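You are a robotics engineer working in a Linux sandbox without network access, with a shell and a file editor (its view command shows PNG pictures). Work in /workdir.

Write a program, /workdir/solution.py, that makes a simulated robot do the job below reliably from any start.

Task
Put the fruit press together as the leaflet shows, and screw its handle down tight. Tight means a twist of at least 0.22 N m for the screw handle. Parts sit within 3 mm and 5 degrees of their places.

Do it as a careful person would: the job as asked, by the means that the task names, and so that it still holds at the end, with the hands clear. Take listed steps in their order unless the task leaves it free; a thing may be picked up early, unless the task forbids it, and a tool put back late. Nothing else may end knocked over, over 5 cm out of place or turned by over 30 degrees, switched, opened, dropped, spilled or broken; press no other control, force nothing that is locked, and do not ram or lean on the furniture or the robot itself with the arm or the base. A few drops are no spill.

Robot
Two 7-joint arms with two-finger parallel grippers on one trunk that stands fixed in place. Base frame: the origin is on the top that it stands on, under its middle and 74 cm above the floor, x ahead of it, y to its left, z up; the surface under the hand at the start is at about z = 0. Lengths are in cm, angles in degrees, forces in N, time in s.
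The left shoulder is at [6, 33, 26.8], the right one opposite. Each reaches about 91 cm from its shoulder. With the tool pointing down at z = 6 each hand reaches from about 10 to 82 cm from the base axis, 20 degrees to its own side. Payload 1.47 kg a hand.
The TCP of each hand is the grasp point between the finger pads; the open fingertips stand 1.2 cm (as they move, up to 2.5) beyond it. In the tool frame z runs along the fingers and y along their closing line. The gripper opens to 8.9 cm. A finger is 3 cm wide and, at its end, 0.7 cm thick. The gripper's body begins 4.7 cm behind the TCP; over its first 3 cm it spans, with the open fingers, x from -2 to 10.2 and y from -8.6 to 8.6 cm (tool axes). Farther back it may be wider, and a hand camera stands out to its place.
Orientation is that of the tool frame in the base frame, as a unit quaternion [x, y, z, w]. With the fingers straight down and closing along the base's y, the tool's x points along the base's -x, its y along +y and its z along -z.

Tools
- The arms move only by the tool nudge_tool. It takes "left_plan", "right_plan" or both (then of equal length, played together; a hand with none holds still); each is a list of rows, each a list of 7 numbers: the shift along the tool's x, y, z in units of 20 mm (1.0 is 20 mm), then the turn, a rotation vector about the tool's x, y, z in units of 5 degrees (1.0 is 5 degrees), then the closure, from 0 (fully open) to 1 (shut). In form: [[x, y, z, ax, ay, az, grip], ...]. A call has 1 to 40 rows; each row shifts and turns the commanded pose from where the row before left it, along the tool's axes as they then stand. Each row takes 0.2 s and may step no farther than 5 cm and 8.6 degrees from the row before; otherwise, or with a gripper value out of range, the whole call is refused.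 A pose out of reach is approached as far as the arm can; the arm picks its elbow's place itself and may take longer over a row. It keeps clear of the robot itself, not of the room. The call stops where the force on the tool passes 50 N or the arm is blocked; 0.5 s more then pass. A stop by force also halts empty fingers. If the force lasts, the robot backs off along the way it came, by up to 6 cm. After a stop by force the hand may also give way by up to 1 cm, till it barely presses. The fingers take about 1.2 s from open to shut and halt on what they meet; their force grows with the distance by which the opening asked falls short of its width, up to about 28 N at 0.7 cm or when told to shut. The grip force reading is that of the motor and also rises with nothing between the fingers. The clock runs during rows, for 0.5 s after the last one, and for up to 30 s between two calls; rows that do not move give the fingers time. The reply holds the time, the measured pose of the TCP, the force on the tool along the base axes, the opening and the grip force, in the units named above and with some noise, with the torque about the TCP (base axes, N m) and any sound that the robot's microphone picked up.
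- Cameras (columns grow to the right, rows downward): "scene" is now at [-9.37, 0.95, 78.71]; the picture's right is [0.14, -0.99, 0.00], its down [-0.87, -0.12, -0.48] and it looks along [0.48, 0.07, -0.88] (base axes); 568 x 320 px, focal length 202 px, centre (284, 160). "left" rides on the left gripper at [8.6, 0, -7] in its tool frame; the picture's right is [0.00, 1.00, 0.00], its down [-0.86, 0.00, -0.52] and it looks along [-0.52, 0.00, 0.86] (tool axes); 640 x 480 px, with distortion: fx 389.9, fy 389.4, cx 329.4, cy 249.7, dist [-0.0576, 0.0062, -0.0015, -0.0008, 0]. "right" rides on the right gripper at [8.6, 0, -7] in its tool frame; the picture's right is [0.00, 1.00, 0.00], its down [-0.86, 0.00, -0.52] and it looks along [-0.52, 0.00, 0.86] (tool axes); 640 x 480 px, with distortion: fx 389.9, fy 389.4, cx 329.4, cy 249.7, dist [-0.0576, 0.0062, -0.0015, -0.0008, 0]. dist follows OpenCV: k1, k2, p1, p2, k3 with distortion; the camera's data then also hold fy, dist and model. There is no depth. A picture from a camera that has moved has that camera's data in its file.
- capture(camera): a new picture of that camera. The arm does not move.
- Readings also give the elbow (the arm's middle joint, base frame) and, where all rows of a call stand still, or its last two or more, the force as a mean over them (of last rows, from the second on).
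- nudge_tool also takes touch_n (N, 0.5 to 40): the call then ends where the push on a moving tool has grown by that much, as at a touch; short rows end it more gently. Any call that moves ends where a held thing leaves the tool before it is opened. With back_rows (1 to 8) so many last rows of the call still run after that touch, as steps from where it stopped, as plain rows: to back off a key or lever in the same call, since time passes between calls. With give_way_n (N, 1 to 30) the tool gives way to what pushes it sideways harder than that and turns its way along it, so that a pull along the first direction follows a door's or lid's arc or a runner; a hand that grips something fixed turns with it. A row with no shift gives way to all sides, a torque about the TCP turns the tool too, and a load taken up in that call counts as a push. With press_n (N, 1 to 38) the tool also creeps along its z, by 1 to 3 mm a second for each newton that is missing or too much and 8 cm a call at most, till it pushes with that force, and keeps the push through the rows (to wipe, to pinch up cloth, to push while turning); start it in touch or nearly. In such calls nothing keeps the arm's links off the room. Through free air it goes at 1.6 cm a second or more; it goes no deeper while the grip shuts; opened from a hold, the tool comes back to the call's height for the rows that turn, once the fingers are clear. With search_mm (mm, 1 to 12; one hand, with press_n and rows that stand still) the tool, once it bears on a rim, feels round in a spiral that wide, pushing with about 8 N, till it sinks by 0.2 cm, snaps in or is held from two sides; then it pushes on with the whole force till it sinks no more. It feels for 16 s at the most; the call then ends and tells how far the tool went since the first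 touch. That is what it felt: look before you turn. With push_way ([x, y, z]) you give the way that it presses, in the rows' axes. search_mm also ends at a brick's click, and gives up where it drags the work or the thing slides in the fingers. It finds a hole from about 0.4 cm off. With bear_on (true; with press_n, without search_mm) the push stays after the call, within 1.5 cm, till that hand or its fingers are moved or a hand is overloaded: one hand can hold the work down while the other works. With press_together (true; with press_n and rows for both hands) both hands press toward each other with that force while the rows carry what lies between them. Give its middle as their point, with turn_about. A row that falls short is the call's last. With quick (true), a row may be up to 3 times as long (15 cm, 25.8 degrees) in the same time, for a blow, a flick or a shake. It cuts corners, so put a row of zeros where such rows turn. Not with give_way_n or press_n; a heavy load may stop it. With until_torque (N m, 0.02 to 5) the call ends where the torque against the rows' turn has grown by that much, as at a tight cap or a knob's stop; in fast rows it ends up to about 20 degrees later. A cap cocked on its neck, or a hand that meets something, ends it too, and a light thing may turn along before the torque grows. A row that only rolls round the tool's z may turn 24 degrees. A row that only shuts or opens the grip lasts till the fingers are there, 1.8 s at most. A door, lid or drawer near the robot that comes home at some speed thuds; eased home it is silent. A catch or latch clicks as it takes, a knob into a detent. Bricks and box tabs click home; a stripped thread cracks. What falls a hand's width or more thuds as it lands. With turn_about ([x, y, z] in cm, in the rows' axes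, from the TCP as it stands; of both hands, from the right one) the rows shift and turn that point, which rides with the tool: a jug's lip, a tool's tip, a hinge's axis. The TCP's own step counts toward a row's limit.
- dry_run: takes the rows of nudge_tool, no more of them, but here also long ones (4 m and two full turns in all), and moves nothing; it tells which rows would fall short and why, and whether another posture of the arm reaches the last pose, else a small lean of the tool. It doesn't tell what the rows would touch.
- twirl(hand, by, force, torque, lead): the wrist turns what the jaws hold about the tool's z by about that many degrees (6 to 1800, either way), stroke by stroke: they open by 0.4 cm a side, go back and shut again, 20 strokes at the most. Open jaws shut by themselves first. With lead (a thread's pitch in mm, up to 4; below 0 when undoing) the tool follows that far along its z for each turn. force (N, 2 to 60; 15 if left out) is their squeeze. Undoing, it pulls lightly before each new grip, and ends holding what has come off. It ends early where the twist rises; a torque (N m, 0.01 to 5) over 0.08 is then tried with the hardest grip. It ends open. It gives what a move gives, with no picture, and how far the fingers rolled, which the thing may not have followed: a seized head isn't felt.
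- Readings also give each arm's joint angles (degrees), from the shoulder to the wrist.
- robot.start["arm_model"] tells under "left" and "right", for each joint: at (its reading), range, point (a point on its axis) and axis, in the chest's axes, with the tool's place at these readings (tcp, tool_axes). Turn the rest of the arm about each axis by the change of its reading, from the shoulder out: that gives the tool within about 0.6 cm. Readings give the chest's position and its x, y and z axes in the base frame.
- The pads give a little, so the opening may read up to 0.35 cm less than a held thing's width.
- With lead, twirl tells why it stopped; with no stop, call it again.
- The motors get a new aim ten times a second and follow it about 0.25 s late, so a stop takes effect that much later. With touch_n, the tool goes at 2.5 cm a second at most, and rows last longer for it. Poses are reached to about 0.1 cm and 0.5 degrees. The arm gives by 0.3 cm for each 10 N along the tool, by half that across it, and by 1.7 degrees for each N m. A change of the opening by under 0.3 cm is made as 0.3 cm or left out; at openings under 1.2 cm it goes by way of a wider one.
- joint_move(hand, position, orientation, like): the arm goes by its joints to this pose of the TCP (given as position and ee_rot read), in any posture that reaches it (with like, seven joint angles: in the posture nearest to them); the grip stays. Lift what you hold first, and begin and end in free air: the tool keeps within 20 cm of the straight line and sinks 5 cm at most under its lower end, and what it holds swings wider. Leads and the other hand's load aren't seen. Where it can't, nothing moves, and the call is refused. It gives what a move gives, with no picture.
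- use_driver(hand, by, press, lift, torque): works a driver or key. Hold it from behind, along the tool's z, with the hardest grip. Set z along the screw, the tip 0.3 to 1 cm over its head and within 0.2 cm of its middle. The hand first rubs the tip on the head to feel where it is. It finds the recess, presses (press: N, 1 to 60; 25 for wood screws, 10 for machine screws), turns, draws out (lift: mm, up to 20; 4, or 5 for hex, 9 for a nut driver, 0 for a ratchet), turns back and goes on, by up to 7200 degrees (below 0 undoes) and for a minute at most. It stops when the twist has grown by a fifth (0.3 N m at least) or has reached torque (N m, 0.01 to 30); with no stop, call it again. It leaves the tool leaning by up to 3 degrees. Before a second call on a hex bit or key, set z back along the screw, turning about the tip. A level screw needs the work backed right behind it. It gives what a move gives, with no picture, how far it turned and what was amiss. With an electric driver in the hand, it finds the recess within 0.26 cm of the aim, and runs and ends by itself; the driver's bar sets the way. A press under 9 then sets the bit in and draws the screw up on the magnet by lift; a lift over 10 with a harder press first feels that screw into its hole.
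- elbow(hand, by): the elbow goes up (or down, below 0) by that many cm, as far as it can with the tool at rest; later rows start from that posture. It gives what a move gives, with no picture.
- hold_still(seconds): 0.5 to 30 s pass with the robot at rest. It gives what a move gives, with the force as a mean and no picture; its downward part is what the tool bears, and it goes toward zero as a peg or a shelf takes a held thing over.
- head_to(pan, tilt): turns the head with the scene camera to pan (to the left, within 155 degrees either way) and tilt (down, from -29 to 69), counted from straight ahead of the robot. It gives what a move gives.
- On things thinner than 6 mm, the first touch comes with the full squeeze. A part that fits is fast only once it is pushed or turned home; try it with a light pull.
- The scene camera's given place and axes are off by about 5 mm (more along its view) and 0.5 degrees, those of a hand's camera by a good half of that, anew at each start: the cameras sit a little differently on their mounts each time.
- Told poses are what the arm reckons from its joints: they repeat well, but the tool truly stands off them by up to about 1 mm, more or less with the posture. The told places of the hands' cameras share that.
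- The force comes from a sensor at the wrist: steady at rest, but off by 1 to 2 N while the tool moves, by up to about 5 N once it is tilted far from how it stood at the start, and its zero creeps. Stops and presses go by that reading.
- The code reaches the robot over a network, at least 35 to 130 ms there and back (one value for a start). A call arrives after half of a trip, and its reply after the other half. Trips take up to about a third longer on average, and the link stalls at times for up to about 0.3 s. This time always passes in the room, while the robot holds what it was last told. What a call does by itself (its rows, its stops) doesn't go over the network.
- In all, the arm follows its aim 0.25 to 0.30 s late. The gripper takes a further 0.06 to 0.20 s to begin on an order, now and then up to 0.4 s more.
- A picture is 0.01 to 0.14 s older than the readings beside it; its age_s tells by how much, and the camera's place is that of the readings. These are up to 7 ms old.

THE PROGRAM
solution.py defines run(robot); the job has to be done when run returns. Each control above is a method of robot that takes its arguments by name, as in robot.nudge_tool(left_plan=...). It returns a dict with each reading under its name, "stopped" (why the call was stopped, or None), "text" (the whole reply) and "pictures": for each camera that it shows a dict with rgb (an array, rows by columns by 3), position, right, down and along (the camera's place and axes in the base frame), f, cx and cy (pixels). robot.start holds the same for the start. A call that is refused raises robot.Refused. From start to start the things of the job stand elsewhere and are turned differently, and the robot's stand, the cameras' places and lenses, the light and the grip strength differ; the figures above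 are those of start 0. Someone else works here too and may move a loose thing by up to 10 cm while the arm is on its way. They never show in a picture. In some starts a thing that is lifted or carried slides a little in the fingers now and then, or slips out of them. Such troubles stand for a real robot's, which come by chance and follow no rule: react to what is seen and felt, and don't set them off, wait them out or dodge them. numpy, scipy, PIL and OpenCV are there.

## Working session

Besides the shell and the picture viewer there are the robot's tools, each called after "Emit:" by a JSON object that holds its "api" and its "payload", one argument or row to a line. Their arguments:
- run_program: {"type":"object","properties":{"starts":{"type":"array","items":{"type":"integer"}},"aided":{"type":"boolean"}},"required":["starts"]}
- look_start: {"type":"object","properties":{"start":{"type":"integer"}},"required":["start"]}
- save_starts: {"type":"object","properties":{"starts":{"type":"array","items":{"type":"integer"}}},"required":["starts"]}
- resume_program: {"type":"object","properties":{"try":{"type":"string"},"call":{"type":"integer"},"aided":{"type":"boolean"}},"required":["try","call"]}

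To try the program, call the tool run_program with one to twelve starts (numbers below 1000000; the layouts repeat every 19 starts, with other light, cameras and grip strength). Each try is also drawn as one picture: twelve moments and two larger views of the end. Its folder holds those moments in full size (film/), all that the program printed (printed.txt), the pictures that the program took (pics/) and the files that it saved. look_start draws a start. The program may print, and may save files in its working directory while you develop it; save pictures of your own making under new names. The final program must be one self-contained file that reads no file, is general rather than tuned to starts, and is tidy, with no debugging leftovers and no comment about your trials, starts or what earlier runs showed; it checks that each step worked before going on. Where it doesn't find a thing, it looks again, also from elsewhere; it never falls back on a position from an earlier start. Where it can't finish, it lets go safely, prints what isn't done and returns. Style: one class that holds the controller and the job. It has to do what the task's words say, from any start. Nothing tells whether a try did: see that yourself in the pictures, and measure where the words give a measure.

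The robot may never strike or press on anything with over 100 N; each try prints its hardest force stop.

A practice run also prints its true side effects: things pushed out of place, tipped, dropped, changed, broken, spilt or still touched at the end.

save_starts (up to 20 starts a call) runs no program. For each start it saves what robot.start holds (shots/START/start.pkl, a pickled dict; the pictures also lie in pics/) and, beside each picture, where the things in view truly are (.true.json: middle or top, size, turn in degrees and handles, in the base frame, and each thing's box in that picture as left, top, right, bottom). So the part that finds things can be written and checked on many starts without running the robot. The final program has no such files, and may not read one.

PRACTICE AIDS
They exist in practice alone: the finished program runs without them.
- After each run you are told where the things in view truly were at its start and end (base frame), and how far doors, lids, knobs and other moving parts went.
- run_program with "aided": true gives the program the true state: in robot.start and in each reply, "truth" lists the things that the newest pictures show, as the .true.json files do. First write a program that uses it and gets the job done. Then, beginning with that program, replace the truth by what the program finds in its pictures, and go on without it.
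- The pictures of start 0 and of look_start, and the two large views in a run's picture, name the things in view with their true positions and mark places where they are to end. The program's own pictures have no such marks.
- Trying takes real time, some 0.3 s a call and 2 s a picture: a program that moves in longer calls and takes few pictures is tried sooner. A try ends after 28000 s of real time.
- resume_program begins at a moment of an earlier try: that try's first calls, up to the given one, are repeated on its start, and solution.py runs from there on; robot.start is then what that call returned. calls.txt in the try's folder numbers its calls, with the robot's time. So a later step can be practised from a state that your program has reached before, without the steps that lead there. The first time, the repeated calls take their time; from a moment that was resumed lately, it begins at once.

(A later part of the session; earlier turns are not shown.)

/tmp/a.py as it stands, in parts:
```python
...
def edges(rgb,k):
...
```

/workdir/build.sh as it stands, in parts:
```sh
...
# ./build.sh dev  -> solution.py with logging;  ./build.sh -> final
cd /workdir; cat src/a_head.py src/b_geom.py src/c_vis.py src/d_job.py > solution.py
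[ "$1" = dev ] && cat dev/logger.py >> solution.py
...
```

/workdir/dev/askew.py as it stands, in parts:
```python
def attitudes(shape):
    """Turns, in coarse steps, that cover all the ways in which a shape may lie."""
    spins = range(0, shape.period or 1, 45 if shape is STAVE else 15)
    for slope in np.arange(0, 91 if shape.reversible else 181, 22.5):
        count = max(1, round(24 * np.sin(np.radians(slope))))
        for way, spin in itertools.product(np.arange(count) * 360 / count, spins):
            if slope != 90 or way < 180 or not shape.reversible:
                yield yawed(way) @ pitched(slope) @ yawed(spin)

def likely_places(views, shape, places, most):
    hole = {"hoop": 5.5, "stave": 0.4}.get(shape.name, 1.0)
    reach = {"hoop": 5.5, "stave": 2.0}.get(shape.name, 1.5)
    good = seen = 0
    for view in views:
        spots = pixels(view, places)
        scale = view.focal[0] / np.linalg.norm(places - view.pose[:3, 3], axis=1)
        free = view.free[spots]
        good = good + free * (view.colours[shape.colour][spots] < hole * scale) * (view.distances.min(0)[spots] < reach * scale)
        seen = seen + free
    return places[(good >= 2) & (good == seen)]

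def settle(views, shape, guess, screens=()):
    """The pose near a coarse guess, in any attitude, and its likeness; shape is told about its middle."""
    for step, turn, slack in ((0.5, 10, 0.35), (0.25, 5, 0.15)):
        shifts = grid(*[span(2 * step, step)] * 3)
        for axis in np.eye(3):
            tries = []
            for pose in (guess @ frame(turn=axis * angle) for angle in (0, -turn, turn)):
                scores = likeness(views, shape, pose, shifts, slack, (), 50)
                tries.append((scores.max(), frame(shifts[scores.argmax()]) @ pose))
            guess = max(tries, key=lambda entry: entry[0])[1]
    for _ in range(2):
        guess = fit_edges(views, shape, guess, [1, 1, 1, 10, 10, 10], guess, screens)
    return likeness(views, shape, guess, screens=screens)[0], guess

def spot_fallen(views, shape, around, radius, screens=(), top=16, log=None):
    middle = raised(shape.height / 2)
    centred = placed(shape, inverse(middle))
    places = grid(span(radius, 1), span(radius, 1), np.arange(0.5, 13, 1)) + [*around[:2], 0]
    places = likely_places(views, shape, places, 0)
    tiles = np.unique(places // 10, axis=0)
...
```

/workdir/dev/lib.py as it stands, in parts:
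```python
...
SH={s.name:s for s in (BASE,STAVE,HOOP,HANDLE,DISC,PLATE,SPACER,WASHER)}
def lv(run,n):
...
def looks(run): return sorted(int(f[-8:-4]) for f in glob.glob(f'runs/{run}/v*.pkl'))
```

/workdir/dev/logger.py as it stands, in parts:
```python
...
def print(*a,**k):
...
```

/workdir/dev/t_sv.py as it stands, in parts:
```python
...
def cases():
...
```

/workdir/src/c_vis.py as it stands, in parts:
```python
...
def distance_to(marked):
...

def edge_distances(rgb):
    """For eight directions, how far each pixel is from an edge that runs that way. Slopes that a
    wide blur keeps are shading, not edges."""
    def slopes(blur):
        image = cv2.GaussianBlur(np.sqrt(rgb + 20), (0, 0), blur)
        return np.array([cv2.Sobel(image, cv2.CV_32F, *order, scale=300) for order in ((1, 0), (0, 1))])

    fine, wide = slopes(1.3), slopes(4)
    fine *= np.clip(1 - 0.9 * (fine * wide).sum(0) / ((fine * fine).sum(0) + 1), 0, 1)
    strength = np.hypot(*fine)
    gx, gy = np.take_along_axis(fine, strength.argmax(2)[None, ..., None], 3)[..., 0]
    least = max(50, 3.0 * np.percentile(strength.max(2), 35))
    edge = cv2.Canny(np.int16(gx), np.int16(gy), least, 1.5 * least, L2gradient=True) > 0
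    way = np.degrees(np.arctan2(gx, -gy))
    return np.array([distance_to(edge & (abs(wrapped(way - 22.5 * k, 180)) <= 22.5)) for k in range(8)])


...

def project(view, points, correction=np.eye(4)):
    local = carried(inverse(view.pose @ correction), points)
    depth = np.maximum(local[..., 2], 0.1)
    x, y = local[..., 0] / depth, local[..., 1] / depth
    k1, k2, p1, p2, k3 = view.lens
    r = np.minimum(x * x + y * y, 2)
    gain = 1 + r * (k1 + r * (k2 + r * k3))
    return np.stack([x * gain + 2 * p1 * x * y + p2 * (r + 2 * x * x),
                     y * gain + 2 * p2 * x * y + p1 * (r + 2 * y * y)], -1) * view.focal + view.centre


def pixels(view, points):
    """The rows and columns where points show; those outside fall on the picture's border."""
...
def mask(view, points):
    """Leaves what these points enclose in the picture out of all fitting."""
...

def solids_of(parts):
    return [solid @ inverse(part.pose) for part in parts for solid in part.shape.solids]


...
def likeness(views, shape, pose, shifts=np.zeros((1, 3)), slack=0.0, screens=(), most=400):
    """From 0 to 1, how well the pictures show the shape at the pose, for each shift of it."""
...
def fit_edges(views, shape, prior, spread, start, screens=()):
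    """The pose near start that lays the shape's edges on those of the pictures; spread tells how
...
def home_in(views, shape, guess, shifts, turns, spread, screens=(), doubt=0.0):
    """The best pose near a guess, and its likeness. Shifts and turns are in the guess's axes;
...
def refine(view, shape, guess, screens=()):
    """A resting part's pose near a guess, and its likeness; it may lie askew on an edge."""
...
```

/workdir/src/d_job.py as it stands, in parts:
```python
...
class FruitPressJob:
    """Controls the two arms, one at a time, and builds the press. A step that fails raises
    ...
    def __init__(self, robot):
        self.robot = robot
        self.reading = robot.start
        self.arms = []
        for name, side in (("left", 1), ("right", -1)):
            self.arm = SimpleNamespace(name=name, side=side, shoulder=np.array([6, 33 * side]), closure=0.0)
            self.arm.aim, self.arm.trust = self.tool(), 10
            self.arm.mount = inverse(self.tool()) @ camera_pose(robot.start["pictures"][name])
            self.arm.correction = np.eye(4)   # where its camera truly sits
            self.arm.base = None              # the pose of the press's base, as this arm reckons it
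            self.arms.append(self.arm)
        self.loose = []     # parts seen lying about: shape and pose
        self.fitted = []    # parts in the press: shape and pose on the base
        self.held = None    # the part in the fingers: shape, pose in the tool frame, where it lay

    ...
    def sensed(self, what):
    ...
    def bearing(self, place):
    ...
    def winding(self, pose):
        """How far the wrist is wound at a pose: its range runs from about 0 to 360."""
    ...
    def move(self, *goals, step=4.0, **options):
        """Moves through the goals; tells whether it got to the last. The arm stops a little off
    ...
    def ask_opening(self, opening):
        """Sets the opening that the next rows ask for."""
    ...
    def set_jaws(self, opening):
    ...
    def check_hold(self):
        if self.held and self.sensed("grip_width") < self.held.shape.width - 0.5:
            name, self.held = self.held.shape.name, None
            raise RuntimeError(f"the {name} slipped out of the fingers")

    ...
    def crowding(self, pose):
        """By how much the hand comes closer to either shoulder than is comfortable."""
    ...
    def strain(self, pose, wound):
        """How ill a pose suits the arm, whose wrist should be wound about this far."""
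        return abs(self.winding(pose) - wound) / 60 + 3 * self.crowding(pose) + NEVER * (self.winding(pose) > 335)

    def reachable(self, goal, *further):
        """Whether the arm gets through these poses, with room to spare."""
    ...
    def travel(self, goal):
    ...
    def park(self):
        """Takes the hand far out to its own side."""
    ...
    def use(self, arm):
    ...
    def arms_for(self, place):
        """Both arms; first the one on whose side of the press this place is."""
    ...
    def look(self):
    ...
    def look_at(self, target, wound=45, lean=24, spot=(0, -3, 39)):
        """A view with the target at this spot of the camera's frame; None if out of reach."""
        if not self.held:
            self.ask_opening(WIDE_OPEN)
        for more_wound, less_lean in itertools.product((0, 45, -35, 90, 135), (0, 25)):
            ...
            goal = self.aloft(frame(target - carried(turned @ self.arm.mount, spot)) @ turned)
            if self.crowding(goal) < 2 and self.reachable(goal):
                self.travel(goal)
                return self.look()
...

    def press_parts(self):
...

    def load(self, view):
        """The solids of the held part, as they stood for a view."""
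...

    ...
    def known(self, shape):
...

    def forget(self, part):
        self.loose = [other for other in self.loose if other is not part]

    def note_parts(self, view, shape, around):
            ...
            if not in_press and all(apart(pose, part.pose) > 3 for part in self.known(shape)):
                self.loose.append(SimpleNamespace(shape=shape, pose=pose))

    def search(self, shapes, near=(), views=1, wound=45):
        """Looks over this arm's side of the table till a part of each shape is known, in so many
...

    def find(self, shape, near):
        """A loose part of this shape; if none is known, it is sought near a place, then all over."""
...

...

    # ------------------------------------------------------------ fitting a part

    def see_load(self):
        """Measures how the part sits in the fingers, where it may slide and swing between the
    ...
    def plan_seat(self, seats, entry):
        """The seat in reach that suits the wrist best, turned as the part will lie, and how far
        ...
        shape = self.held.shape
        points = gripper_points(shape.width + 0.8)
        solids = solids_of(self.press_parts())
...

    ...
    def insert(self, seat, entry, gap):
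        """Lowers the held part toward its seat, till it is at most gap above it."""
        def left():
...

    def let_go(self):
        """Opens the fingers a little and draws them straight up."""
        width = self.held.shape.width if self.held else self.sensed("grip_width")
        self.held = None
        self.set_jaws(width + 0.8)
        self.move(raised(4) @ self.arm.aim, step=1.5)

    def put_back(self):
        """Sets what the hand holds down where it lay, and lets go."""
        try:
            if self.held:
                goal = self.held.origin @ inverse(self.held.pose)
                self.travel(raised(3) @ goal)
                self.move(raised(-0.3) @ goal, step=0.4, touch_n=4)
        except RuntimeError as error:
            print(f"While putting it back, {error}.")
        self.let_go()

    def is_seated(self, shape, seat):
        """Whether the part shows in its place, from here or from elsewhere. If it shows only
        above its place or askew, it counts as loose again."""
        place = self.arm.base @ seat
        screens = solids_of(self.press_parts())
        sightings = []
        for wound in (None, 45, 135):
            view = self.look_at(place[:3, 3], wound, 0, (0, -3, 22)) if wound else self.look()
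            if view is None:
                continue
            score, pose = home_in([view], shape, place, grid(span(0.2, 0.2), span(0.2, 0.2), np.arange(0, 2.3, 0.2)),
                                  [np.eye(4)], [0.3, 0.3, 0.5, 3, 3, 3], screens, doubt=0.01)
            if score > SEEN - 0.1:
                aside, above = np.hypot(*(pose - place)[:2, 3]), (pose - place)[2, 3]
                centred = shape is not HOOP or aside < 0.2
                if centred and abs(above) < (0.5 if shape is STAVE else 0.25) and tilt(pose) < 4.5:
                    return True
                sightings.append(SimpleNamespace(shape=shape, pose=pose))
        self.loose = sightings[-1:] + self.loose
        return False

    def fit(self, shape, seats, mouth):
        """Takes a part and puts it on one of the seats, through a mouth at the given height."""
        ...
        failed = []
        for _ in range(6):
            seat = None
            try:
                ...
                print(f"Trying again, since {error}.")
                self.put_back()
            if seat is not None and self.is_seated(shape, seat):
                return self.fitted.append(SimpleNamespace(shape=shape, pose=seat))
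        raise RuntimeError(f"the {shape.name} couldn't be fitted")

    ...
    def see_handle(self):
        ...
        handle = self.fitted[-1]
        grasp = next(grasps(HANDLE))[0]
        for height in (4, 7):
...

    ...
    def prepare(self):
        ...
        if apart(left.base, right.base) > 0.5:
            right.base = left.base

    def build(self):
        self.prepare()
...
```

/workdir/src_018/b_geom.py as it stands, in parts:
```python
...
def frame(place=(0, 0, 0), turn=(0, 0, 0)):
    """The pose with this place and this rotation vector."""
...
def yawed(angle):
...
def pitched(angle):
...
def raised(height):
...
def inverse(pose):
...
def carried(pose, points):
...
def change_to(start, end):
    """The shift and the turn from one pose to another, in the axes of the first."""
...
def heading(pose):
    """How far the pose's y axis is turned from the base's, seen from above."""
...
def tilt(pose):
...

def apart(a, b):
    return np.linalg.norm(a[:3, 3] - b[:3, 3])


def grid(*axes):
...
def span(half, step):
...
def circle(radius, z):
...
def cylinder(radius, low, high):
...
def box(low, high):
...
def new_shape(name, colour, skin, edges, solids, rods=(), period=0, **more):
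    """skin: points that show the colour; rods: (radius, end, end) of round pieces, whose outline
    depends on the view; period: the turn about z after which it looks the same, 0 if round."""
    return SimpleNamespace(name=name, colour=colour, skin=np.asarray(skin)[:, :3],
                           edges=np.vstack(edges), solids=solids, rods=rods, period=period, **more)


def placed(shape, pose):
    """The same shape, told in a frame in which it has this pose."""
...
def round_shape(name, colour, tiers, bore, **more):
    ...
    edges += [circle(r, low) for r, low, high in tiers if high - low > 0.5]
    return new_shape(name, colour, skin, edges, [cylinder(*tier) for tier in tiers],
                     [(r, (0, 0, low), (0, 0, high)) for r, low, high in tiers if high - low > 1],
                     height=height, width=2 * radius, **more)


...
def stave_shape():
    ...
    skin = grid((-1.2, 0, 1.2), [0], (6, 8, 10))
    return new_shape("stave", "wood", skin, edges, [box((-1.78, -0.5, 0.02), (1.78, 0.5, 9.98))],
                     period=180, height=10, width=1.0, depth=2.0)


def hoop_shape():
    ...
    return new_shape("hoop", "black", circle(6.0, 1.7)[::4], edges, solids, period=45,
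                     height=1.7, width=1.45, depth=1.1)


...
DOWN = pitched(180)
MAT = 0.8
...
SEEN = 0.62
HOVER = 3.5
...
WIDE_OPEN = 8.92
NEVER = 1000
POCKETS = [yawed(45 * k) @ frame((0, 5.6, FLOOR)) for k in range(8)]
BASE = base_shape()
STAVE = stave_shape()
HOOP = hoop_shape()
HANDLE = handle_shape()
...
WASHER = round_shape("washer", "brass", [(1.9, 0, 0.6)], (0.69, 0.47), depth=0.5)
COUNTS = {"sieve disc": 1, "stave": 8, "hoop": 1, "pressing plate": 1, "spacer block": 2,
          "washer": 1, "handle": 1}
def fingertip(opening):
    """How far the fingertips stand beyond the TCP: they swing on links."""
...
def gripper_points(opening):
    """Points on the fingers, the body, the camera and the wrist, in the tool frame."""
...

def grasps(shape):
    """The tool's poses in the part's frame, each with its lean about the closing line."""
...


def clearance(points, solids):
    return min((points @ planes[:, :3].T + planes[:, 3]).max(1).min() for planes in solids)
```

View /tmp/m.png

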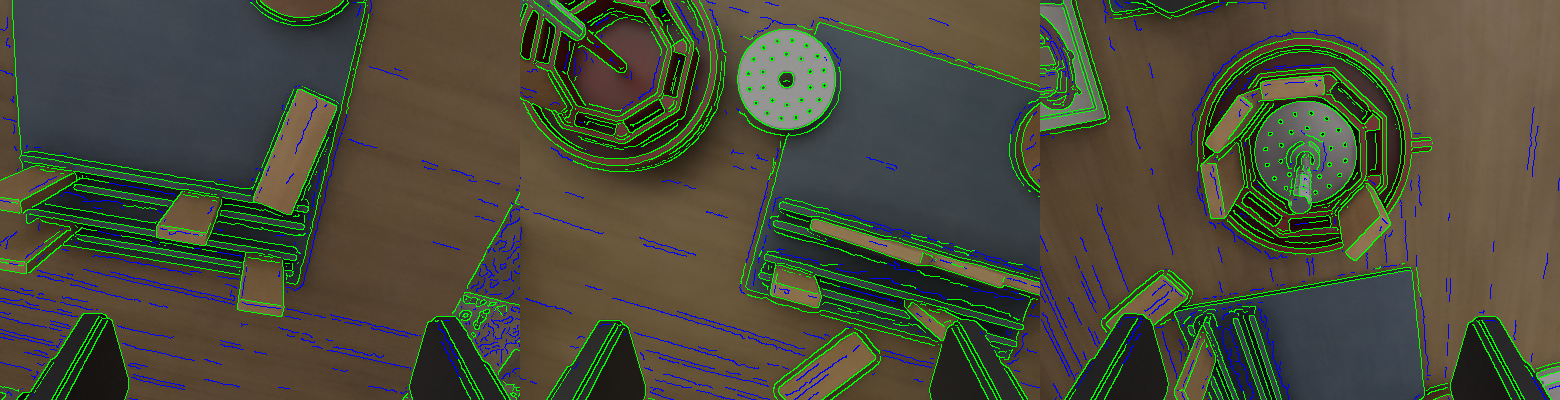

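```bash
cd /workdir; python3 - <<'E'
def sub(s,a,b,n=1):
    assert s.count(a)>=1,a
    return s.replace(a,b) if n==0 else s.replace(a,b,n)
def cut(s,a,b,new): i=s.index(a); j=s.index(b,i) if b else len(s); return s[:i]+new+s[j:]
g=open('src/b_geom.py').read()
g=sub(g,'''def apart(a, b):''','''def slant(tool):
    """How far the fingers are from pointing straight down."""
    return 180 - tilt(tool)


def apart(a, b):''')
g=sub(g,'''    depends on the view; period: the turn about z after which it looks the same, 0 if round."""
''','''    depends on the view; period: the turn about z after which it looks the same, 0 if round.
    A part also has a height, the width and depth of its proper grasp, pinches (other sites that
    the pads can hold, with their widths), and may be reversible, the same upside down."""
''')
g=sub(g,'''    return new_shape(name, colour, skin, edges, [cylinder(*tier) for tier in tiers],
                     [(r, (0, 0, low), (0, 0, high)) for r, low, high in tiers if high - low > 1],
                     height=height, width=2 * radius, **more)
''','''    pinches = [(yawed(angle) @ raised(max(height - 0.8, height / 2)), 2 * radius) for angle in range(0, 180, 15)]
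    pinches += [(yawed(angle) @ frame((wide - 0.8, 0, shoulder / 2), (90, 0, 0)), shoulder)
                for angle in range(0, 360, 30)]
    return new_shape(name, colour, skin, edges, [cylinder(*tier) for tier in tiers],
                     [(r, (0, 0, low), (0, 0, high)) for r, low, high in tiers if high - low > 1],
                     height=height, width=2 * radius, pinches=pinches, reversible=len(tiers) == 1, **more)
''')
g=sub(g,'''    return new_shape("stave", "wood", skin, edges, [box((-1.78, -0.5, 0.02), (1.78, 0.5, 9.98))],
                     period=180, height=10, width=1.0, depth=2.0)
''','''    pinches = [(frame(site), 1.0) for site in grid((-1.1, 1.1), [0], (6, 7.5, 9))]
    pinches += [(frame((0, 0, z), (0, 0, 90)), 3.6) for z in (6, 7.5, 9)]
    return new_shape("stave", "wood", skin, edges, [box((-1.78, -0.5, 0.02), (1.78, 0.5, 9.98))],
                     period=180, height=10, width=1.0, depth=2.0, pinches=pinches, reversible=True)
''')
g=sub(g,"height=1.7, width=1.45, depth=1.1)","height=1.7, width=1.45, depth=1.1, pinches=[], reversible=False)")
g=sub(g,"NEVER = 1000\n","NEVER = 1000\nMOST_SLANT = 50\n")
g=sub(g,'''COUNTS = {''','''RAILS = [box((-3.3, y - 0.3, 0), (3.3, y + 0.3, 1.8)) for y in (-0.9, 0.9)]   # beside a stave in the rack
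LEAFLET = np.vstack([box((16, -55, 0), (40, 2, 27)), [-0.94, 0, 0.34, 16]])    # its room, from the press
WRIST = np.vstack([circle(5, -19)[::4, :3], circle(9, -22)[::4, :3], circle(9, -28)[::4, :3]])
COUNTS = {''')
g=cut(g,'def grasps(shape):','def clearance(','''def end_over_end(shape):
    return frame((0, 0, shape.height), (180, 0, 0))


def new_grasp(shape, tool, width, penalty, proper):
    """A grasp, and its twin if the part is reversible. tool: the tool's pose in the part's frame;
    hold: the pose in the tool frame by which the part counts as upright."""
    return [SimpleNamespace(tool=flip @ tool, hold=inverse(tool), width=width, penalty=penalty, proper=proper)
            for flip in (np.eye(4), end_over_end(shape))[:1 + shape.reversible]]


def proper_grasps(shape):
    """The grasps from above by which a part can be fitted; the first is a straight one."""
    if shape is HOOP:
        sites = [yawed(45 * k) @ frame((0, 5.87, 0)) @ yawed(flip) for k in range(8) for flip in (0, 180)]
    else:
        sites = [yawed(angle) for angle in range(0, 360, shape.period or 15)]
    for site, lean in itertools.product(sites, (0, -8, 8, -16, 16, -24, 24)):
        tips = shape.height - shape.depth + 0.8 * abs(np.sin(np.radians(lean)))
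        tool = site @ raised(tips) @ pitched(lean) @ raised(fingertip(shape.width)) @ DOWN
        yield from new_grasp(shape, tool, shape.width, abs(lean) / 2, True)


def makeshift_grasps(shape):
    """Grasps that only serve to stand a fallen part up; they may use a mere corner of the pads."""
    for (site, width), lean, flip, aside, depth in itertools.product(
            shape.pinches, range(0, 360, 15), (0, 180), (-1.2, 0, 1.2), (0.28, 0.9)):
        tool = site @ pitched(lean) @ yawed(flip) @ frame((aside, 0, fingertip(width) - depth)) @ DOWN
        excess = max(0, slant(tool) - MOST_SLANT)
        if excess <= (0 if shape is STAVE else 45):
            penalty = 16 + slant(tool) / 10 + excess / 3 + 1.5 * abs(aside) - 4 * depth
            yield from new_grasp(shape, tool, width, penalty, False)


def stance(shape, hold):
    """The tool's pose that stands a held part on the origin, as upright as the hand can."""
    tool = inverse(hold)
    axis = np.cross((0, 0, 1), tool[:3, 2])
    tool = frame(turn=axis / (np.linalg.norm(axis) + 1e-9) * max(0, slant(tool) - MOST_SLANT - 5)) @ tool
    points = carried(tool @ hold, shape.edges[:, :3])
    return frame(-np.r_[points.mean(0)[:2], points[:, 2].min()]) @ tool


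''')
open('src/b_geom.py','w').write(g)

v=open('src/c_vis.py').read()
v=sub(v,"def edge_distances(rgb):","def edge_distances(rgb, boldness=1):")
v=sub(v,"least = max(50,","least = boldness * max(50,")
v=sub(v,'''def project(view''','''def emboldened(view):
    """The view with its bold edges alone, without the grain of the table."""
    return SimpleNamespace(**{**vars(view), "distances": edge_distances(view.image, 1.7)})


def project(view''')
v+='''

def attitudes(shape):
    """Turns, in coarse steps, that cover all the ways in which a part may lie."""
    spins = range(0, shape.period or 1, 45 if shape is STAVE else 15)
    for slope in np.arange(0, 91 if shape.reversible else 181, 22.5):
        ways = np.linspace(0, 360, max(1, round(24 * np.sin(np.radians(slope)))), endpoint=False)
        for way, spin in itertools.product(ways, spins):
            yield yawed(way) @ pitched(slope) @ yawed(spin)


def likely_places(views, shape, places):
    """Those places that have the part's colour and an edge nearby in every view that shows them."""
    radius = 5.5 if shape is HOOP else 0
    votes = sights = 0
    for view in views:
        spots = pixels(view, places)
        scale = view.focal[0] / np.linalg.norm(places - view.pose[:3, 3], axis=1)
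        votes += (view.free[spots] * (view.colours[shape.colour][spots] < max(radius, 0.8) * scale)
                  * (view.distances.min(0)[spots] < max(radius, 2) * scale))
        sights += view.free[spots]
    return places[(votes >= 2) & (votes == sights)]


def settle(views, shape, guess, screens):
    """The best pose near a coarse guess, shifted and turned any way, and its likeness."""
    for size, axis in itertools.product((1, 0.5), np.eye(3)):
        shifts = grid(*[span(size, size / 2)] * 3)
        poses = [guess @ frame(turn=axis * angle * size) for angle in (0, -10, 10)]
        scores = np.array([likeness(views, shape, pose, shifts, 0.33 * size, most=50) for pose in poses])
        turn, shift = np.unravel_index(scores.argmax(), scores.shape)
        guess = frame(shifts[shift]) @ poses[turn]
    for _ in range(2):
        guess = fit_edges(views, shape, guess, [1, 1, 1, 10, 10, 10], guess, screens)
    return likeness(views, shape, guess, screens=screens)[0], guess


def spot_fallen(views, shape, places, screens):
    """The poses, best first, at which several views agree on a part that may lie any way up with
    its middle at one of these places."""
    middle = raised(shape.height / 2)
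    centred = placed(shape, inverse(middle))
    bold = [emboldened(view) for view in views]
    places = likely_places(bold, shape, places)
    tiles = [places[(places // 10 == tile).all(1)] for tile in np.unique(places // 10, axis=0)]
    tries = []
    for turn, tile in itertools.product(attitudes(shape), tiles):
        tile = tile[abs(tile[:, 2] + carried(turn, centred.edges[:, :3])[:, 2].min() - tile[:, 2].max()) < 99]
        tile = tile[tile[:, 2] + carried(turn, centred.edges[:, :3])[:, 2].min() > -0.6]
        if len(tile):
            scores = likeness(bold, centred, frame(tile.mean(0)) @ turn, tile - tile.mean(0), 0.5, most=40)
            tries.append((scores.max() + 0.05 * (tilt(turn) < 91), frame(tile[scores.argmax()]) @ turn))
    guesses = []
    for _, pose in sorted(tries, key=lambda entry: -entry[0]):
        if len(guesses) < 20 and sum(apart(pose, other) < 3 for other in guesses) < 4:
            guesses.append(pose)
    fits = []
    for score, pose in (settle(views, centred, guess, screens) for guess in guesses):
        pose = pose @ inverse(middle)
        if shape.reversible and tilt(pose) > 90:
            pose = pose @ end_over_end(shape)
        if score > SEEN and carried(pose, shape.edges[:, :3])[:, 2].min() > -0.4:
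            fits.append((score + 0.1 * (tilt(pose) < 60), pose))
    return [pose for _, pose in sorted(fits, key=lambda entry: -entry[0])]
'''
v=sub(v,"        tile = tile[abs(tile[:, 2] + carried(turn, centred.edges[:, :3])[:, 2].min() - tile[:, 2].max()) < 99]\n","")
open('src/c_vis.py','w').write(v)

d=open('src/d_job.py').read()
d=sub(d,'''        self.loose = []     # parts seen lying about: shape and pose
''','''        self.rails = []     # the solids of the rack
        self.loose = []     # parts seen lying about: shape, pose, and whether several views gave it
''')
d=sub(d,"shape, pose in the tool frame, where it lay","shape, pose in the tool frame, grasp")
d=sub(d,"self.held.shape.width - 0.5:","max(self.held.grasp.width - 0.5, 0.15):")
d=sub(d,'''        return abs(self.winding(pose) - wound) / 60 + 3 * self.crowding(pose) + NEVER * (self.winding(pose) > 335)
''','''        outward = carried(yawed(self.bearing(pose[:3, 3])), (1, 0, 0)) @ pose[:3, 2]
        return (abs(self.winding(pose) - wound) / 60 + 3 * self.crowding(pose) + max(0, slant(pose) - 30) / 5
                + 15 * max(0, outward - 0.42) + NEVER * (self.winding(pose) > 335))
''')
d=sub(d,'''            if self.crowding(goal) < 2 and self.reachable(goal):''','''            room = clearance(carried(goal, gripper_points(WIDE_OPEN)), self.fixtures())
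            if room > 1 and self.crowding(goal) < 2 and self.reachable(goal):''')
d=sub(d,'''    def load(self, view):''','''    def fixtures(self):
        """The solids of the leaflet, which stands behind the hoop's board, and of the rack."""
        return [] if self.arm.base is None else [LEAFLET @ frame(-self.arm.base[:3, 3]), *self.rails]

    def load(self, view):''')
d=sub(d,'''    def forget(self, part):''','''    def missing(self, shape):
        """How many parts of this shape are neither fitted nor known to lie somewhere."""
        return COUNTS[shape.name] - sum(part.shape is shape for part in self.fitted + self.loose)

    def forget(self, part):''')
d=sub(d,"self.loose.append(SimpleNamespace(shape=shape, pose=pose))","self.loose.append(SimpleNamespace(shape=shape, pose=pose, exact=False))")
d=cut(d,'    def find(self, shape, near):','    # ------------------------------------------------------------ fitting a part','''    def search_fallen(self, shape, near):
        """Looks from several sides for a missing part that may lie any way up near a place. One
        that is upright or in the way is to be taken first, any other when the rest are gone."""
        target = np.r_[near[:2], 3]
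        self.use(self.arms_for(target)[0] if abs(target[1] - self.arm.base[1, 3]) > 12 else self.arm)
        views = [self.look_at(target, wound, lean, (0, -3, 35))
                 for wound, lean in ((45, 24), (10, 6), (130, 6), (250, 6))]
        views = [view for view in views if view]
        for view, part in itertools.product(views, self.press_parts()[1:] + self.loose):
            if part.shape.colour == shape.colour:
                mask(view, carried(part.pose, part.shape.edges[:, :3]))
        places = grid(span(20, 1), span(20, 1), np.arange(-2.5, 15)) + target
        x, y, z = (places - self.arm.base[:3, 3]).T
        on_leaflet = (np.c_[x, y, z, 1 + 0 * z] @ LEAFLET.T).max(1) < -1
        places = places[((z < 7) | (np.hypot(x, y) < 10)) & ~on_leaflet]
        for pose in spot_fallen(views, shape, places, self.solids()) if len(views) > 1 else []:
            part = SimpleNamespace(shape=shape, pose=pose, exact=True)
            if self.missing(shape) > 0 and all(np.linalg.norm(middle_of(part) - middle_of(other)) > 2
                                               for other in self.known(shape)):
                first = tilt(pose) < 15 or np.hypot(*(middle_of(part) - self.arm.base[:3, 3])[:2]) < 13
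                self.loose.insert(0 if first else len(self.loose), part)

    def find(self, shape, near):
        """The loose parts of this shape. If none is known, they are sought near a place and then
        all over the table, first upright and then any way up."""
        for wound, arm in itertools.product((45, 135), self.arms_for(near)):
            if not self.known(shape):
                self.use(arm)
                self.search([shape], [near], wound=wound)
        places = grid((-14, 4, 22), span(44, 22), [0]) + self.arm.base[:3, 3]
        for place in sorted(places, key=lambda place: np.linalg.norm(place - near)):
            if not self.known(shape):
                self.search_fallen(shape, place)
        if not self.known(shape):
            raise RuntimeError(f"the {shape.name} wasn't found")
        return self.known(shape)

    # ------------------------------------------------------------ taking a part

    def room_cost(self, pose, opening, solids):
        """What a pose of the hand loses for coming close to these solids."""
        room = min(clearance(carried(pose, np.vstack([gripper_points(opening), WRIST])), solids), 1.5)
        return 40 * (room < 0.3) + 20 * max(0, -room) - 2 * room

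    def plan_grasp(self, part, failed):
        """The best grasp in reach, if any: clear of other things, upright, unlike those that failed."""
        shape = part.shape
        ground = carried(part.pose, shape.edges[:, :3])[:, 2].min()
        solids = self.solids(part) + self.fixtures()
        options = []
        for grasp in [*proper_grasps(shape), *(makeshift_grasps(shape) if tilt(part.pose) > 20 else [])]:
            pose = part.pose @ grasp.tool
            lowest = carried(pose, gripper_points(grasp.width))[:, 2].min()
            if slant(pose) > MOST_SLANT + 8 or lowest < ground - 0.3:
                continue
            grasp.opening = grasp.width + (1.2 if part.exact else 2)
            if not grasp.proper and clearance(carried(grasp.tool, gripper_points(grasp.opening)), shape.solids) < 0.3:
                continue
            cost = self.strain(pose, 70) + grasp.penalty + self.room_cost(pose, grasp.opening, solids)
            cost += 30 * max(0, ground + 0.2 - lowest) + 3 * max(0, MAT + 0.2 - lowest)
            cost += sum(np.linalg.norm(change_to(pose, other)[3:]) < 40 for other in failed) * 4
            if cost < NEVER / 2:
                options.append((cost, grasp, pose))
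        for _, grasp, pose in sorted(options, key=lambda option: option[0])[:170]:
            if self.reachable(pose @ raised(-shape.depth - HOVER), pose):
                return grasp
        return None

    def choose(self, shape, near, failed):
        """A loose part and a grasp for it, by the arm that is then in use."""
        for part in self.find(shape, near):
            for arm in self.arms_for(part.pose[:3, 3]):
                self.use(arm)
                grasp = self.plan_grasp(part, failed)
                if grasp:
                    return part, grasp
        self.forget(part)
        raise RuntimeError(f"the {shape.name} is out of reach")

    def approach(self, shape, failed):
        """Brings an open hand over a part that a fresh picture shows there; gives part and grasp."""
        near = self.tool()[:3, 3] * (1, 1, 0)
        for _ in range(12):
            part, grasp = self.choose(shape, near, failed)
            near = part.pose[:3, 3]
            self.ask_opening(grasp.opening)
            self.travel(part.pose @ grasp.tool @ raised(-shape.depth - HOVER))
            if part.exact:
                score, pose = home_in([self.look()], shape, part.pose, grid(*[span(0.2, 0.2)] * 3), [np.eye(4)],
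                                      [0.03, 0.03, 0.03, 0.3, 0.3, 0.3], self.solids(part))
            else:
                score, pose = refine(self.look(), shape, frame(near) @ yawed(heading(part.pose)), self.solids(part))
            change, part.pose = inverse(part.pose) @ pose, pose
            if score < SEEN - 0.1 * part.exact:
                self.forget(part)
                if part.exact or shape is STAVE:
                    raise RuntimeError(f"the {shape.name} doesn't lie as it did")
            elif np.linalg.norm(change[:3, 3]) < 1.2 and tilt(change) < 6:
                return part, grasp
        raise RuntimeError(f"the {shape.name} doesn't show clearly")

    def pick(self, shape, failed):
        part, grasp = self.approach(shape, failed)
        pose = part.pose @ grasp.tool
        self.forget(part)
        if not part.exact:
            self.move(pose @ raised(-shape.depth - 0.8))
        self.move(pose, step=0.4, touch_n=8)
        if apart(self.tool(), pose) < 0.3:
            self.set_jaws(0)
        if abs(self.sensed("grip_width") - grasp.width) > 0.4 or self.sensed("grip_width") < 0.15:
            failed.append(pose)
            raise RuntimeError(f"the fingers missed the {shape.name}")
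        self.held = SimpleNamespace(shape=shape, pose=grasp.hold, grasp=grasp)
        self.move(raised(2.5) @ pose, step=1.0)

''')
d=sub(d,"points = gripper_points(shape.width + 0.8)","points = gripper_points(shape.width + 0.8)")
d=cut(d,'    def let_go(self):','    def is_seated(','''    def let_go(self):
        """Opens the fingers a little and draws them up, or back if they slant."""
        self.held, aim = None, self.arm.aim
        self.set_jaws(min(self.sensed("grip_width") + 0.95, WIDE_OPEN))
        self.move(raised(4) @ aim if slant(aim) < 35 else aim @ raised(-4), step=1.5)

    def bare_spots(self):
        """Places on the table, each with how far it is from the nearest thing that shows there."""
        for offset in ((-3, 17), (8, 17), (-5, 30)):
            target = self.arm.base[:3, 3] + np.multiply((*offset, 0), (1, self.arm.side, 0))
            view = self.look_at(target)
            if view:
                self.see_load()
                mask(view, carried(view.tool @ self.held.pose, self.held.shape.edges[:, :3]))
                bare = np.minimum(emboldened(view).distances.min(0), distance_to(view.free == 0))
                spots = grid(span(24, 2), span(24, 2), [0]) + target
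                spots = spots[(spots[:, 0] > 12) & (abs(spots[:, 1]) < 58) & (spots[:, 0] < 56)]
                scale = view.focal[0] / np.linalg.norm(spots - view.pose[:3, 3], axis=1)
                return zip(spots, bare[pixels(view, spots)] / scale)
        raise RuntimeError("the table can't be looked over")

    def set_down(self):
        """Stands the held part on a bare spot, as upright as the hand can, and lets go."""
        shape = self.held.shape
        needed = np.hypot(*shape.edges[:, :2].T).max() + 2.5
        spots = sorted(self.bare_spots(), key=lambda entry: self.crowding(frame(entry[0])) - entry[1])[:60]
        solids = self.solids() + self.fixtures()
        upright = stance(shape, self.held.pose)
        options = []
        for (spot, bare), yaw in itertools.product(spots, range(0, 360, 30)):
            pose = frame(spot) @ yawed(yaw) @ upright
            cost = self.strain(pose, 90) + self.room_cost(pose, self.held.grasp.width + 1, solids)
            options.append((cost + 10 * max(0, needed - bare) - 0.3 * bare, pose))
        for cost, pose in sorted(options, key=lambda option: option[0])[:170]:
            if cost < NEVER / 2 and self.reachable(raised(4) @ pose, pose):
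                self.travel(raised(4) @ pose)
                self.move(raised(1.3) @ pose, step=0.5, touch_n=4)
                self.move(raised(-0.3) @ pose, step=0.1, touch_n=3)
                return self.let_go()
        raise RuntimeError(f"there is no room to set the {shape.name} down")

    def empty_hand(self):
        try:
            if self.held:
                return self.set_down()
        except RuntimeError as error:
            print(f"While setting it down, {error}.")
        if self.held:
            self.move(raised(-self.arm.aim[2, 3]) @ self.arm.aim, step=0.4, touch_n=4)
        self.let_go()

''')
d=sub(d,"sightings.append(SimpleNamespace(shape=shape, pose=pose))","sightings.append(SimpleNamespace(shape=shape, pose=pose, exact=False))")
d=cut(d,'''        for _ in range(6):
            seat = None''','''        raise RuntimeError(f"the {shape.name} couldn't be fitted")''','''        for _ in range(10):
            seat = None
            try:
                self.pick(shape, failed)
                if self.held.grasp.proper:
                    seat, gap = self.plan_seat(seats, entry)
                    self.insert(seat, entry, gap)
                    self.let_go()
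            except RuntimeError as error:
                print(f"Trying again, since {error}.")
            if self.held or self.sensed("grip_width") < 0.5 or seat is None:
                self.empty_hand()
            near = self.tool()[:3, 3]
            if seat is not None and self.is_seated(shape, seat):
                return self.fitted.append(SimpleNamespace(shape=shape, pose=seat))
            if self.missing(shape) > 0:
                self.search_fallen(shape, near)
''')
d=sub(d,"grasp = next(grasps(HANDLE))[0]","grasp = next(proper_grasps(HANDLE)).tool")
d=sub(d,"""            right.base = left.base
""","""            right.base = left.base
        self.rails = [rail @ inverse(stave.pose) for stave in self.known(STAVE) for rail in RAILS]
""")
d=sub(d,"""                self.put_back()
            self.park()""","""                self.empty_hand()
            self.park()""")
open('src/d_job.py','w').write(d)
v=open('src/c_vis.py').read()
v=sub(v,"def solids_of(parts):","""def middle_of(part):
    return carried(part.pose, (0, 0, part.shape.height / 2))


def solids_of(parts):""")
open('src/c_vis.py','w').write(v)
g=open('src/b_geom.py').read()
g=sub(g,"return min((points @ planes[:, :3].T + planes[:, 3]).max(1).min() for planes in solids)","return min(((points @ planes[:, :3].T + planes[:, 3]).max(1).min() for planes in solids), default=NEVER)")
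open('src/b_geom.py','w').write(g)
E
cat > dev/t_ask.py <<'E'
exec(open('dev/t_sv.py').read().split("if __name__")[0]); exec(open('src/d_job.py').read())
C=cases()
def job(run,ns):
    V=[lv(run,n) for n in ns]; v=V[0]; j=FruitPressJob.__new__(FruitPressJob)
    j.arms=[SimpleNamespace(name=n,side=s,shoulder=np.array([6,33*s]),base=v.base) for n,s in (('left',1),('right',-1))]; j.arm=j.arms[0]; j.held=None
    j.loose=list(v.loose); j.fitted=[SimpleNamespace(shape=p.shape,pose=inverse(v.base)@p.pose) for p in v.fitted]
    for p in j.loose: p.exact=False
    st=max(([p for p in lv(run,n).loose if p.shape is STAVE] for n in looks(run)[13:17]),key=len)
    j.rails=[r@inverse(p.pose) for p in st for r in RAILS]
    it=iter(V); j.look_at=lambda *a: next(it,None); j.use=lambda a: setattr(j,'arm',a); j.reachable=lambda *a: True
    return j,V
if __name__=='__main__':
  for i in eval(sys.argv[1]):
    run,name,ns,near=C[i]; sh=SH[name]; j,V=job(run,ns)
    T={tuple(t['centre']):t for w in V for t in w.truth if name.split()[-1] in t['name'] and 'rack' not in t['name'] and 'board' not in t['name']}.values()
    t0=time.process_time(); j.search_fallen(sh,near); dt=time.process_time()-t0; o=f'{i} {name[:4]} {dt:.0f}s'
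    pickle.dump([(p.shape.name,p.pose,p.exact) for p in j.loose],open(f'/tmp/found{i}.pkl','wb'))
    for p in j.loose:
        if p.exact:
            t=min(T,key=lambda t:np.linalg.norm(middle_of(p)-t['centre'])); e=np.linalg.norm(middle_of(p)-t['centre']); a=abs(tilt(p.pose)-t['tilt'])
            if sh.reversible: a=min(a,abs(180-tilt(p.pose)-t['tilt']))
            o+=f" t{tilt(p.pose):.0f}"+(f"!e{e:.1f}/{a:.0f}" if e>0.35 or a>4.5 else '')
    print(o,flush=True)
E
export OMP_NUM_THREADS=1 OPENBLAS_NUM_THREADS=1; (python3 dev/t_ask.py "range(0,73,2)" > /tmp/o0 2>&1 &  python3 dev/t_ask.py "range(1,73,2)" > /tmp/o1 2>&1; wait) & sleep 100; cat /tmp/o0 /tmp/o1
```

```text
0 siev 14s t121
2 stav 21s t1 t32 t81 t80 t67
1 stav 24s t1
3 pres 17s t29
5 spac 10s t1
7 wash 7s t3
9 stav 18s t6
```

```bash
cd /workdir; cat > dev/ed.py <<'E'
def sub(s,a,b):
    assert s.count(a)==1,(s.count(a),a)
    return s.replace(a,b)
def cut(s,a,b,new): i=s.index(a); j=s.index(b,i) if b else len(s); return s[:i]+new+s[j:]
class F:
    def __init__(s,n): s.p=f'/workdir/src/{n}.py' if '/' not in n else n; s.t=open(s.p).read()
    def sub(s,a,b): s.t=sub(s.t,a,b); s.w(); return s
    def cut(s,a,b,new): s.t=cut(s.t,a,b,new); s.w(); return s
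    def w(s): open(s.p,'w').write(s.t)
g,v,d=F('b_geom'),F('c_vis'),F('d_job')
E
python3 - <<'E'
exec(open('dev/ed.py').read())
g.cut("        excess = max(0, slant(tool) - MOST_SLANT)","def clearance(",'''        if slant(tool) < 95:
            yield from new_grasp(shape, tool, width, 16 + slant(tool) / 10 + 1.5 * abs(aside) - 4 * depth, False)


def stance(shape, hold, width):
    """The tool's pose that stands a held part on the origin, as upright as the hand can."""
    axis = np.cross((0, 0, 1), hold[2, :3])
    for angle in range(0, 91, 5):
        tool = frame(turn=axis / (np.linalg.norm(axis) + 1e-9) * angle) @ inverse(hold)
        points = carried(tool @ hold, shape.edges[:, :3])
        tool = frame(-np.r_[points.mean(0)[:2], points[:, 2].min()]) @ tool
        if slant(tool) < MOST_SLANT and carried(tool, gripper_points(width))[:, 2].min() > 0.1:
            break
    return tool


def makeshift_cost(shape, grasp):
    """What a makeshift grasp loses for the tilt at which it would let the part go."""
    if clearance(carried(inverse(grasp.hold), gripper_points(grasp.width + 1.2)), shape.solids) < 0.3:
        return NEVER
    left = tilt(stance(shape, grasp.hold, grasp.width) @ grasp.hold)
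    return left / 3 if left < (1 if shape is STAVE else 46) else NEVER


''').sub("MOST_SLANT = 50","MOST_SLANT = 58")
d.sub("slant(pose) > MOST_SLANT + 8 or","slant(pose) > MOST_SLANT or")
d.cut("            if not grasp.proper and clearance(","            cost += 30 * max","""            cost = grasp.penalty + (0 if grasp.proper else makeshift_cost(shape, grasp))
            if cost < NEVER / 2:
                cost += self.strain(pose, 70) + self.room_cost(pose, grasp.opening, solids)
""")
d.sub("stance(shape, self.held.pose)","stance(shape, self.held.pose, self.held.grasp.width)")
d.cut('''            seat = None
            try:''','''            near = self.tool()[:3, 3]
            if seat is not None''','''            seat = None
            self.find(shape, self.tool()[:3, 3] * (1, 1, 0))
            try:
                self.pick(shape, failed)
                if self.held.grasp.proper:
                    seat, gap = self.plan_seat(seats, entry)
                    self.insert(seat, entry, gap)
                    self.let_go()
                else:
                    self.set_down()
            except RuntimeError as error:
                print(f"Trying again, since {error}.")
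                self.empty_hand()
''')
E
grep -h -B1 "slipped" runs/01[4-6]*/log.txt | grep -o " w [0-9.]*" | tr '\n' ' '; grep -h "touch_n': 5" runs/016_start52/log.txt | grep -o " w [0-9.]*" | tr '\n' ' '
for i in $(seq 55); do pgrep -f t_ask.py >/dev/null || break; sleep 10; done; echo
```

```text
 w 0.0  w 0.0  w 0.0  w 0.0  w 0.0  w 0.0  w 0.0  w 0.0  w 2.24  w 1.0  w 1.0  w 1.0  w 1.0  w 1.0  w 1.0  w 1.0  w 1.0  w 1.44  w 1.44  w 3.56  w 4.8  w 4.64  w 3.8  w 3.41 
```

```bash
for i in $(seq 57); do pgrep -f "dev/t_as[k].py" >/dev/null || break; sleep 10; done; cat /tmp/o0 /tmp/o1 | sort -k2,2 -k1,1n | awk '{printf "%s | ", $0}'
```

```text
8 hand 86s t2 | 17 hand 73s t1 | 25 hand 73s t2 | 34 hand 87s t19 | 43 hand 60s t1 | 53 hand 90s t85!e0.2/5 | 63 hand 77s t29 | 72 hand 80s t2 | 4 hoop 57s t0 | 13 hoop 57s t0 | 21 hoop 77s t29 | 30 hoop 73s t0 | 39 hoop 80s t59 | 49 hoop 75s t35 | 59 hoop 59s t0 | 68 hoop 55s t1 | 3 pres 17s t29 | 12 pres 20s t0 | 20 pres 16s t0 | 29 pres 16s t0 | 38 pres 19s t105 | 48 pres 19s t28 | 58 pres 19s t20 | 67 pres 16s t6 | 0 siev 14s t121 | 26 siev 13s t179 | 44 siev 10s t0 | 54 siev 13s | 5 spac 10s t1 | 6 spac 10s t0 t2 | 14 spac 7s t0 | 15 spac 7s t0 t0 | 22 spac 11s t90 | 23 spac 11s t6 t90 | 31 spac 8s t1 | 32 spac 10s t1 | 40 spac 9s t0 | 41 spac 8s t0 t1 | 50 spac 8s t1 | 51 spac 11s t1 t1 | 60 spac 8s t0 | 61 spac 10s t23 | 69 spac 9s t1 | 70 spac 7s t0 t0 | 1 stav 24s t1 | 2 stav 21s t1 t32 t81 t80 t67 | 9 stav 18s t6 | 10 stav 24s t90 | 11 stav 25s t0 t89 | 18 stav 18s t0 | 19 stav 22s t90 | 27 stav 24s t0 | 28 stav 22s t58 t90 t72 | 35 stav 25s t89 | 36 stav 22s t90 t90 | 37 stav 28s t89 t90 t89 | 45 stav 21s t0 | 46 stav 24s t64 t89 | 47 stav 25s t89 t89 t90 | 55 stav 19s t90 | 56 stav 15s t67 t89 | 57 stav 27s t90 t85!e0.5/5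 | 64 stav 17s t79 | 65 stav 17s t79 | 66 stav 23s t90 | 7 wash 7s t3 | 16 wash 6s t1 | 24 wash 8s t1 | 33 wash 6s t20 | 42 wash 4s t2 | 52 wash 1s t89 | 62 wash 7s t1 | 71 wash 6s t0 | 
```

```bash
cd /workdir; mkdir -p dev/found; cp /tmp/found*.pkl dev/found/
cat > dev/t_gr.py <<'E'
exec(open('dev/t_ask.py').read().split("if __name__=='__main__':\n  for")[0])
done=[]
for i in eval(sys.argv[1]):
    run,name,ns,near=C[i]; sh=SH[name]; j,V=job(run,ns)
    j.loose=[SimpleNamespace(shape=SH[n],pose=p,exact=e) for n,p,e in pickle.load(open(f'dev/found/found{i}.pkl','rb'))]
    for p in j.loose:
        if p.exact and tilt(p.pose)>4 and all(np.linalg.norm(middle_of(p)-m)>0.5 for m in done):
            done.append(middle_of(p)); j.arm=j.arms_for(p.pose[:3,3])[0]; keep=j.loose
            o=f'{i} {name[:4]} t{tilt(p.pose):.0f} z{middle_of(p)[2]:.1f}'
            for k in range(2):
                t0=time.process_time(); G=j.plan_grasp(p,[]); dt=time.process_time()-t0
                if G is None: o+=' NONE'; break
                P=p.pose@G.tool; room=clearance(carried(P,np.vstack([gripper_points(G.opening),WRIST])),j.solids(p)+j.fixtures())
                o+=f" {'P' if G.proper else 'M'}w{G.width:.1f} s{slant(P):.0f} a{slant(inverse(G.hold)):.0f} r{min(room,9):.1f}"+('' if G.proper else f" left{tilt(stance(sh,G.hold,G.width)@G.hold):.0f}")
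                if room>=0.3: break
                j.loose=[p]; o+=' >'
            j.loose=keep; print(o,f'{dt:.0f}s',flush=True)
E
export OMP_NUM_THREADS=1; (python3 dev/t_gr.py "range(0,37)" > /tmp/o0 2>&1 &  python3 dev/t_gr.py "range(37,73)" > /tmp/o1 2>&1; wait);  cat /tmp/o0 /tmp/o1 | sort -k2,2 -k1,1n | awk '{printf "%s | ", $0}'
```

```text
34 hand t19 z1.9 Pw3.4 s17 a8 r-0.9 > Pw3.4 s17 a8 r-0.9 > 0s | 53 hand t85 z2.5 Mw2.4 s22 a90 r6.4 left35 3s | 63 hand t29 z7.8 Pw3.4 s29 a0 r-0.4 > Pw3.4 s29 a0 r-0.4 > 1s | 21 hoop t29 z4.3 Pw1.4 s29 a0 r0.7 0s | 39 hoop t59 z9.5 Pw1.4 s51 a8 r0.6 0s | 49 hoop t35 z11.3 Pw1.4 s35 a0 r2.8 0s | 3 pres t29 z4.8 Pw3.6 s29 a0 r2.2 3s | 38 pres t105 z4.3 Mw1.2 s26 a90 r3.1 left35 3s | 48 pres t28 z4.7 Pw3.6 s28 a0 r1.5 3s | 58 pres t20 z4.3 Pw3.6 s20 a0 r2.5 3s | 67 pres t6 z2.4 Pw3.6 s6 a0 r9.0 0s | 0 siev t121 z5.7 Mw0.3 s35 a90 r2.0 left35 2s | 26 siev t179 z1.5 NONE 0s | 22 spac t90 z3.2 Mw4.8 s30 a60 r2.6 left5 5s | 23 spac t6 z4.1 Pw4.8 s6 a0 r1.3 0s | 61 spac t23 z2.8 Pw4.8 s23 a0 r1.1 2s | 2 stav t32 z6.3 Mw1.0 s32 a0 r1.6 left0 2s | 2 stav t67 z2.3 Mw3.6 s22 a45 r-0.3 left0 > Mw3.6 s22 a45 r0.5 left0 0s | 2 stav t80 z2.1 Mw3.6 s55 a45 r0.5 left0 0s | 2 stav t81 z2.5 Mw1.0 s36 a45 r0.2 left0 > Mw1.0 s36 a45 r0.8 left0 1s | 9 stav t6 z5.8 Pw1.0 s6 a0 r3.0 0s | 10 stav t90 z1.2 Mw3.6 s45 a45 r0.1 left0 > Mw3.6 s45 a45 r0.1 left0 > 0s | 19 stav t90 z0.4 Mw3.6 s45 a45 r-0.3 left0 > Mw3.6 s45 a45 r1.7 left0 0s | 28 stav t58 z4.9 Mw1.0 s28 a30 r1.0 left0 1s | 28 stav t72 z4.0 Pw1.0 s56 a16 r1.2 1s | 28 stav t90 z0.5 Mw3.6 s45 a45 r-0.2 left0 > Mw3.6 s45 a45 r1.2 left0 0s | 35 stav t89 z1.7 Mw1.0 s44 a45 r0.9 left0 1s | 36 stav t90 z2.6 Mw1.0 s45 a45 r0.9 left0 0s | 37 stav t89 z2.4 Mw1.0 s46 a45 r0.9 left0 0s | 37 stav t89 z5.3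 Mw3.6 s46 a45 r-0.4 left0 > Mw3.6 s46 a45 r-0.4 left0 > 0s | 37 stav t90 z1.7 Mw1.0 s45 a45 r0.7 left0 0s | 46 stav t64 z3.0 Mw3.6 s23 a45 r1.5 left0 0s | 46 stav t89 z5.2 Mw3.6 s44 a45 r-0.5 left0 > Mw3.6 s44 a45 r-0.5 left0 > 0s | 47 stav t89 z0.6 Mw3.6 s46 a45 r1.2 left0 0s | 47 stav t90 z0.4 Mw3.6 s45 a45 r1.5 left0 0s | 55 stav t90 z2.3 NONE 0s | 56 stav t67 z2.5 Mw3.6 s23 a45 r0.5 left0 0s | 57 stav t90 z1.3 Mw3.6 s45 a45 r-0.2 left0 > Mw3.6 s45 a45 r-0.2 left0 > 0s | 64 stav t79 z2.3 Mw3.6 s56 a45 r0.7 left0 0s | 66 stav t90 z0.3 Mw3.6 s45 a45 r4.7 left0 0s | 33 wash t20 z0.9 Pw3.8 s12 a8 r0.4 1s | 52 wash t89 z1.8 Mw0.6 s23 a90 r0.6 left35 4s | 
```

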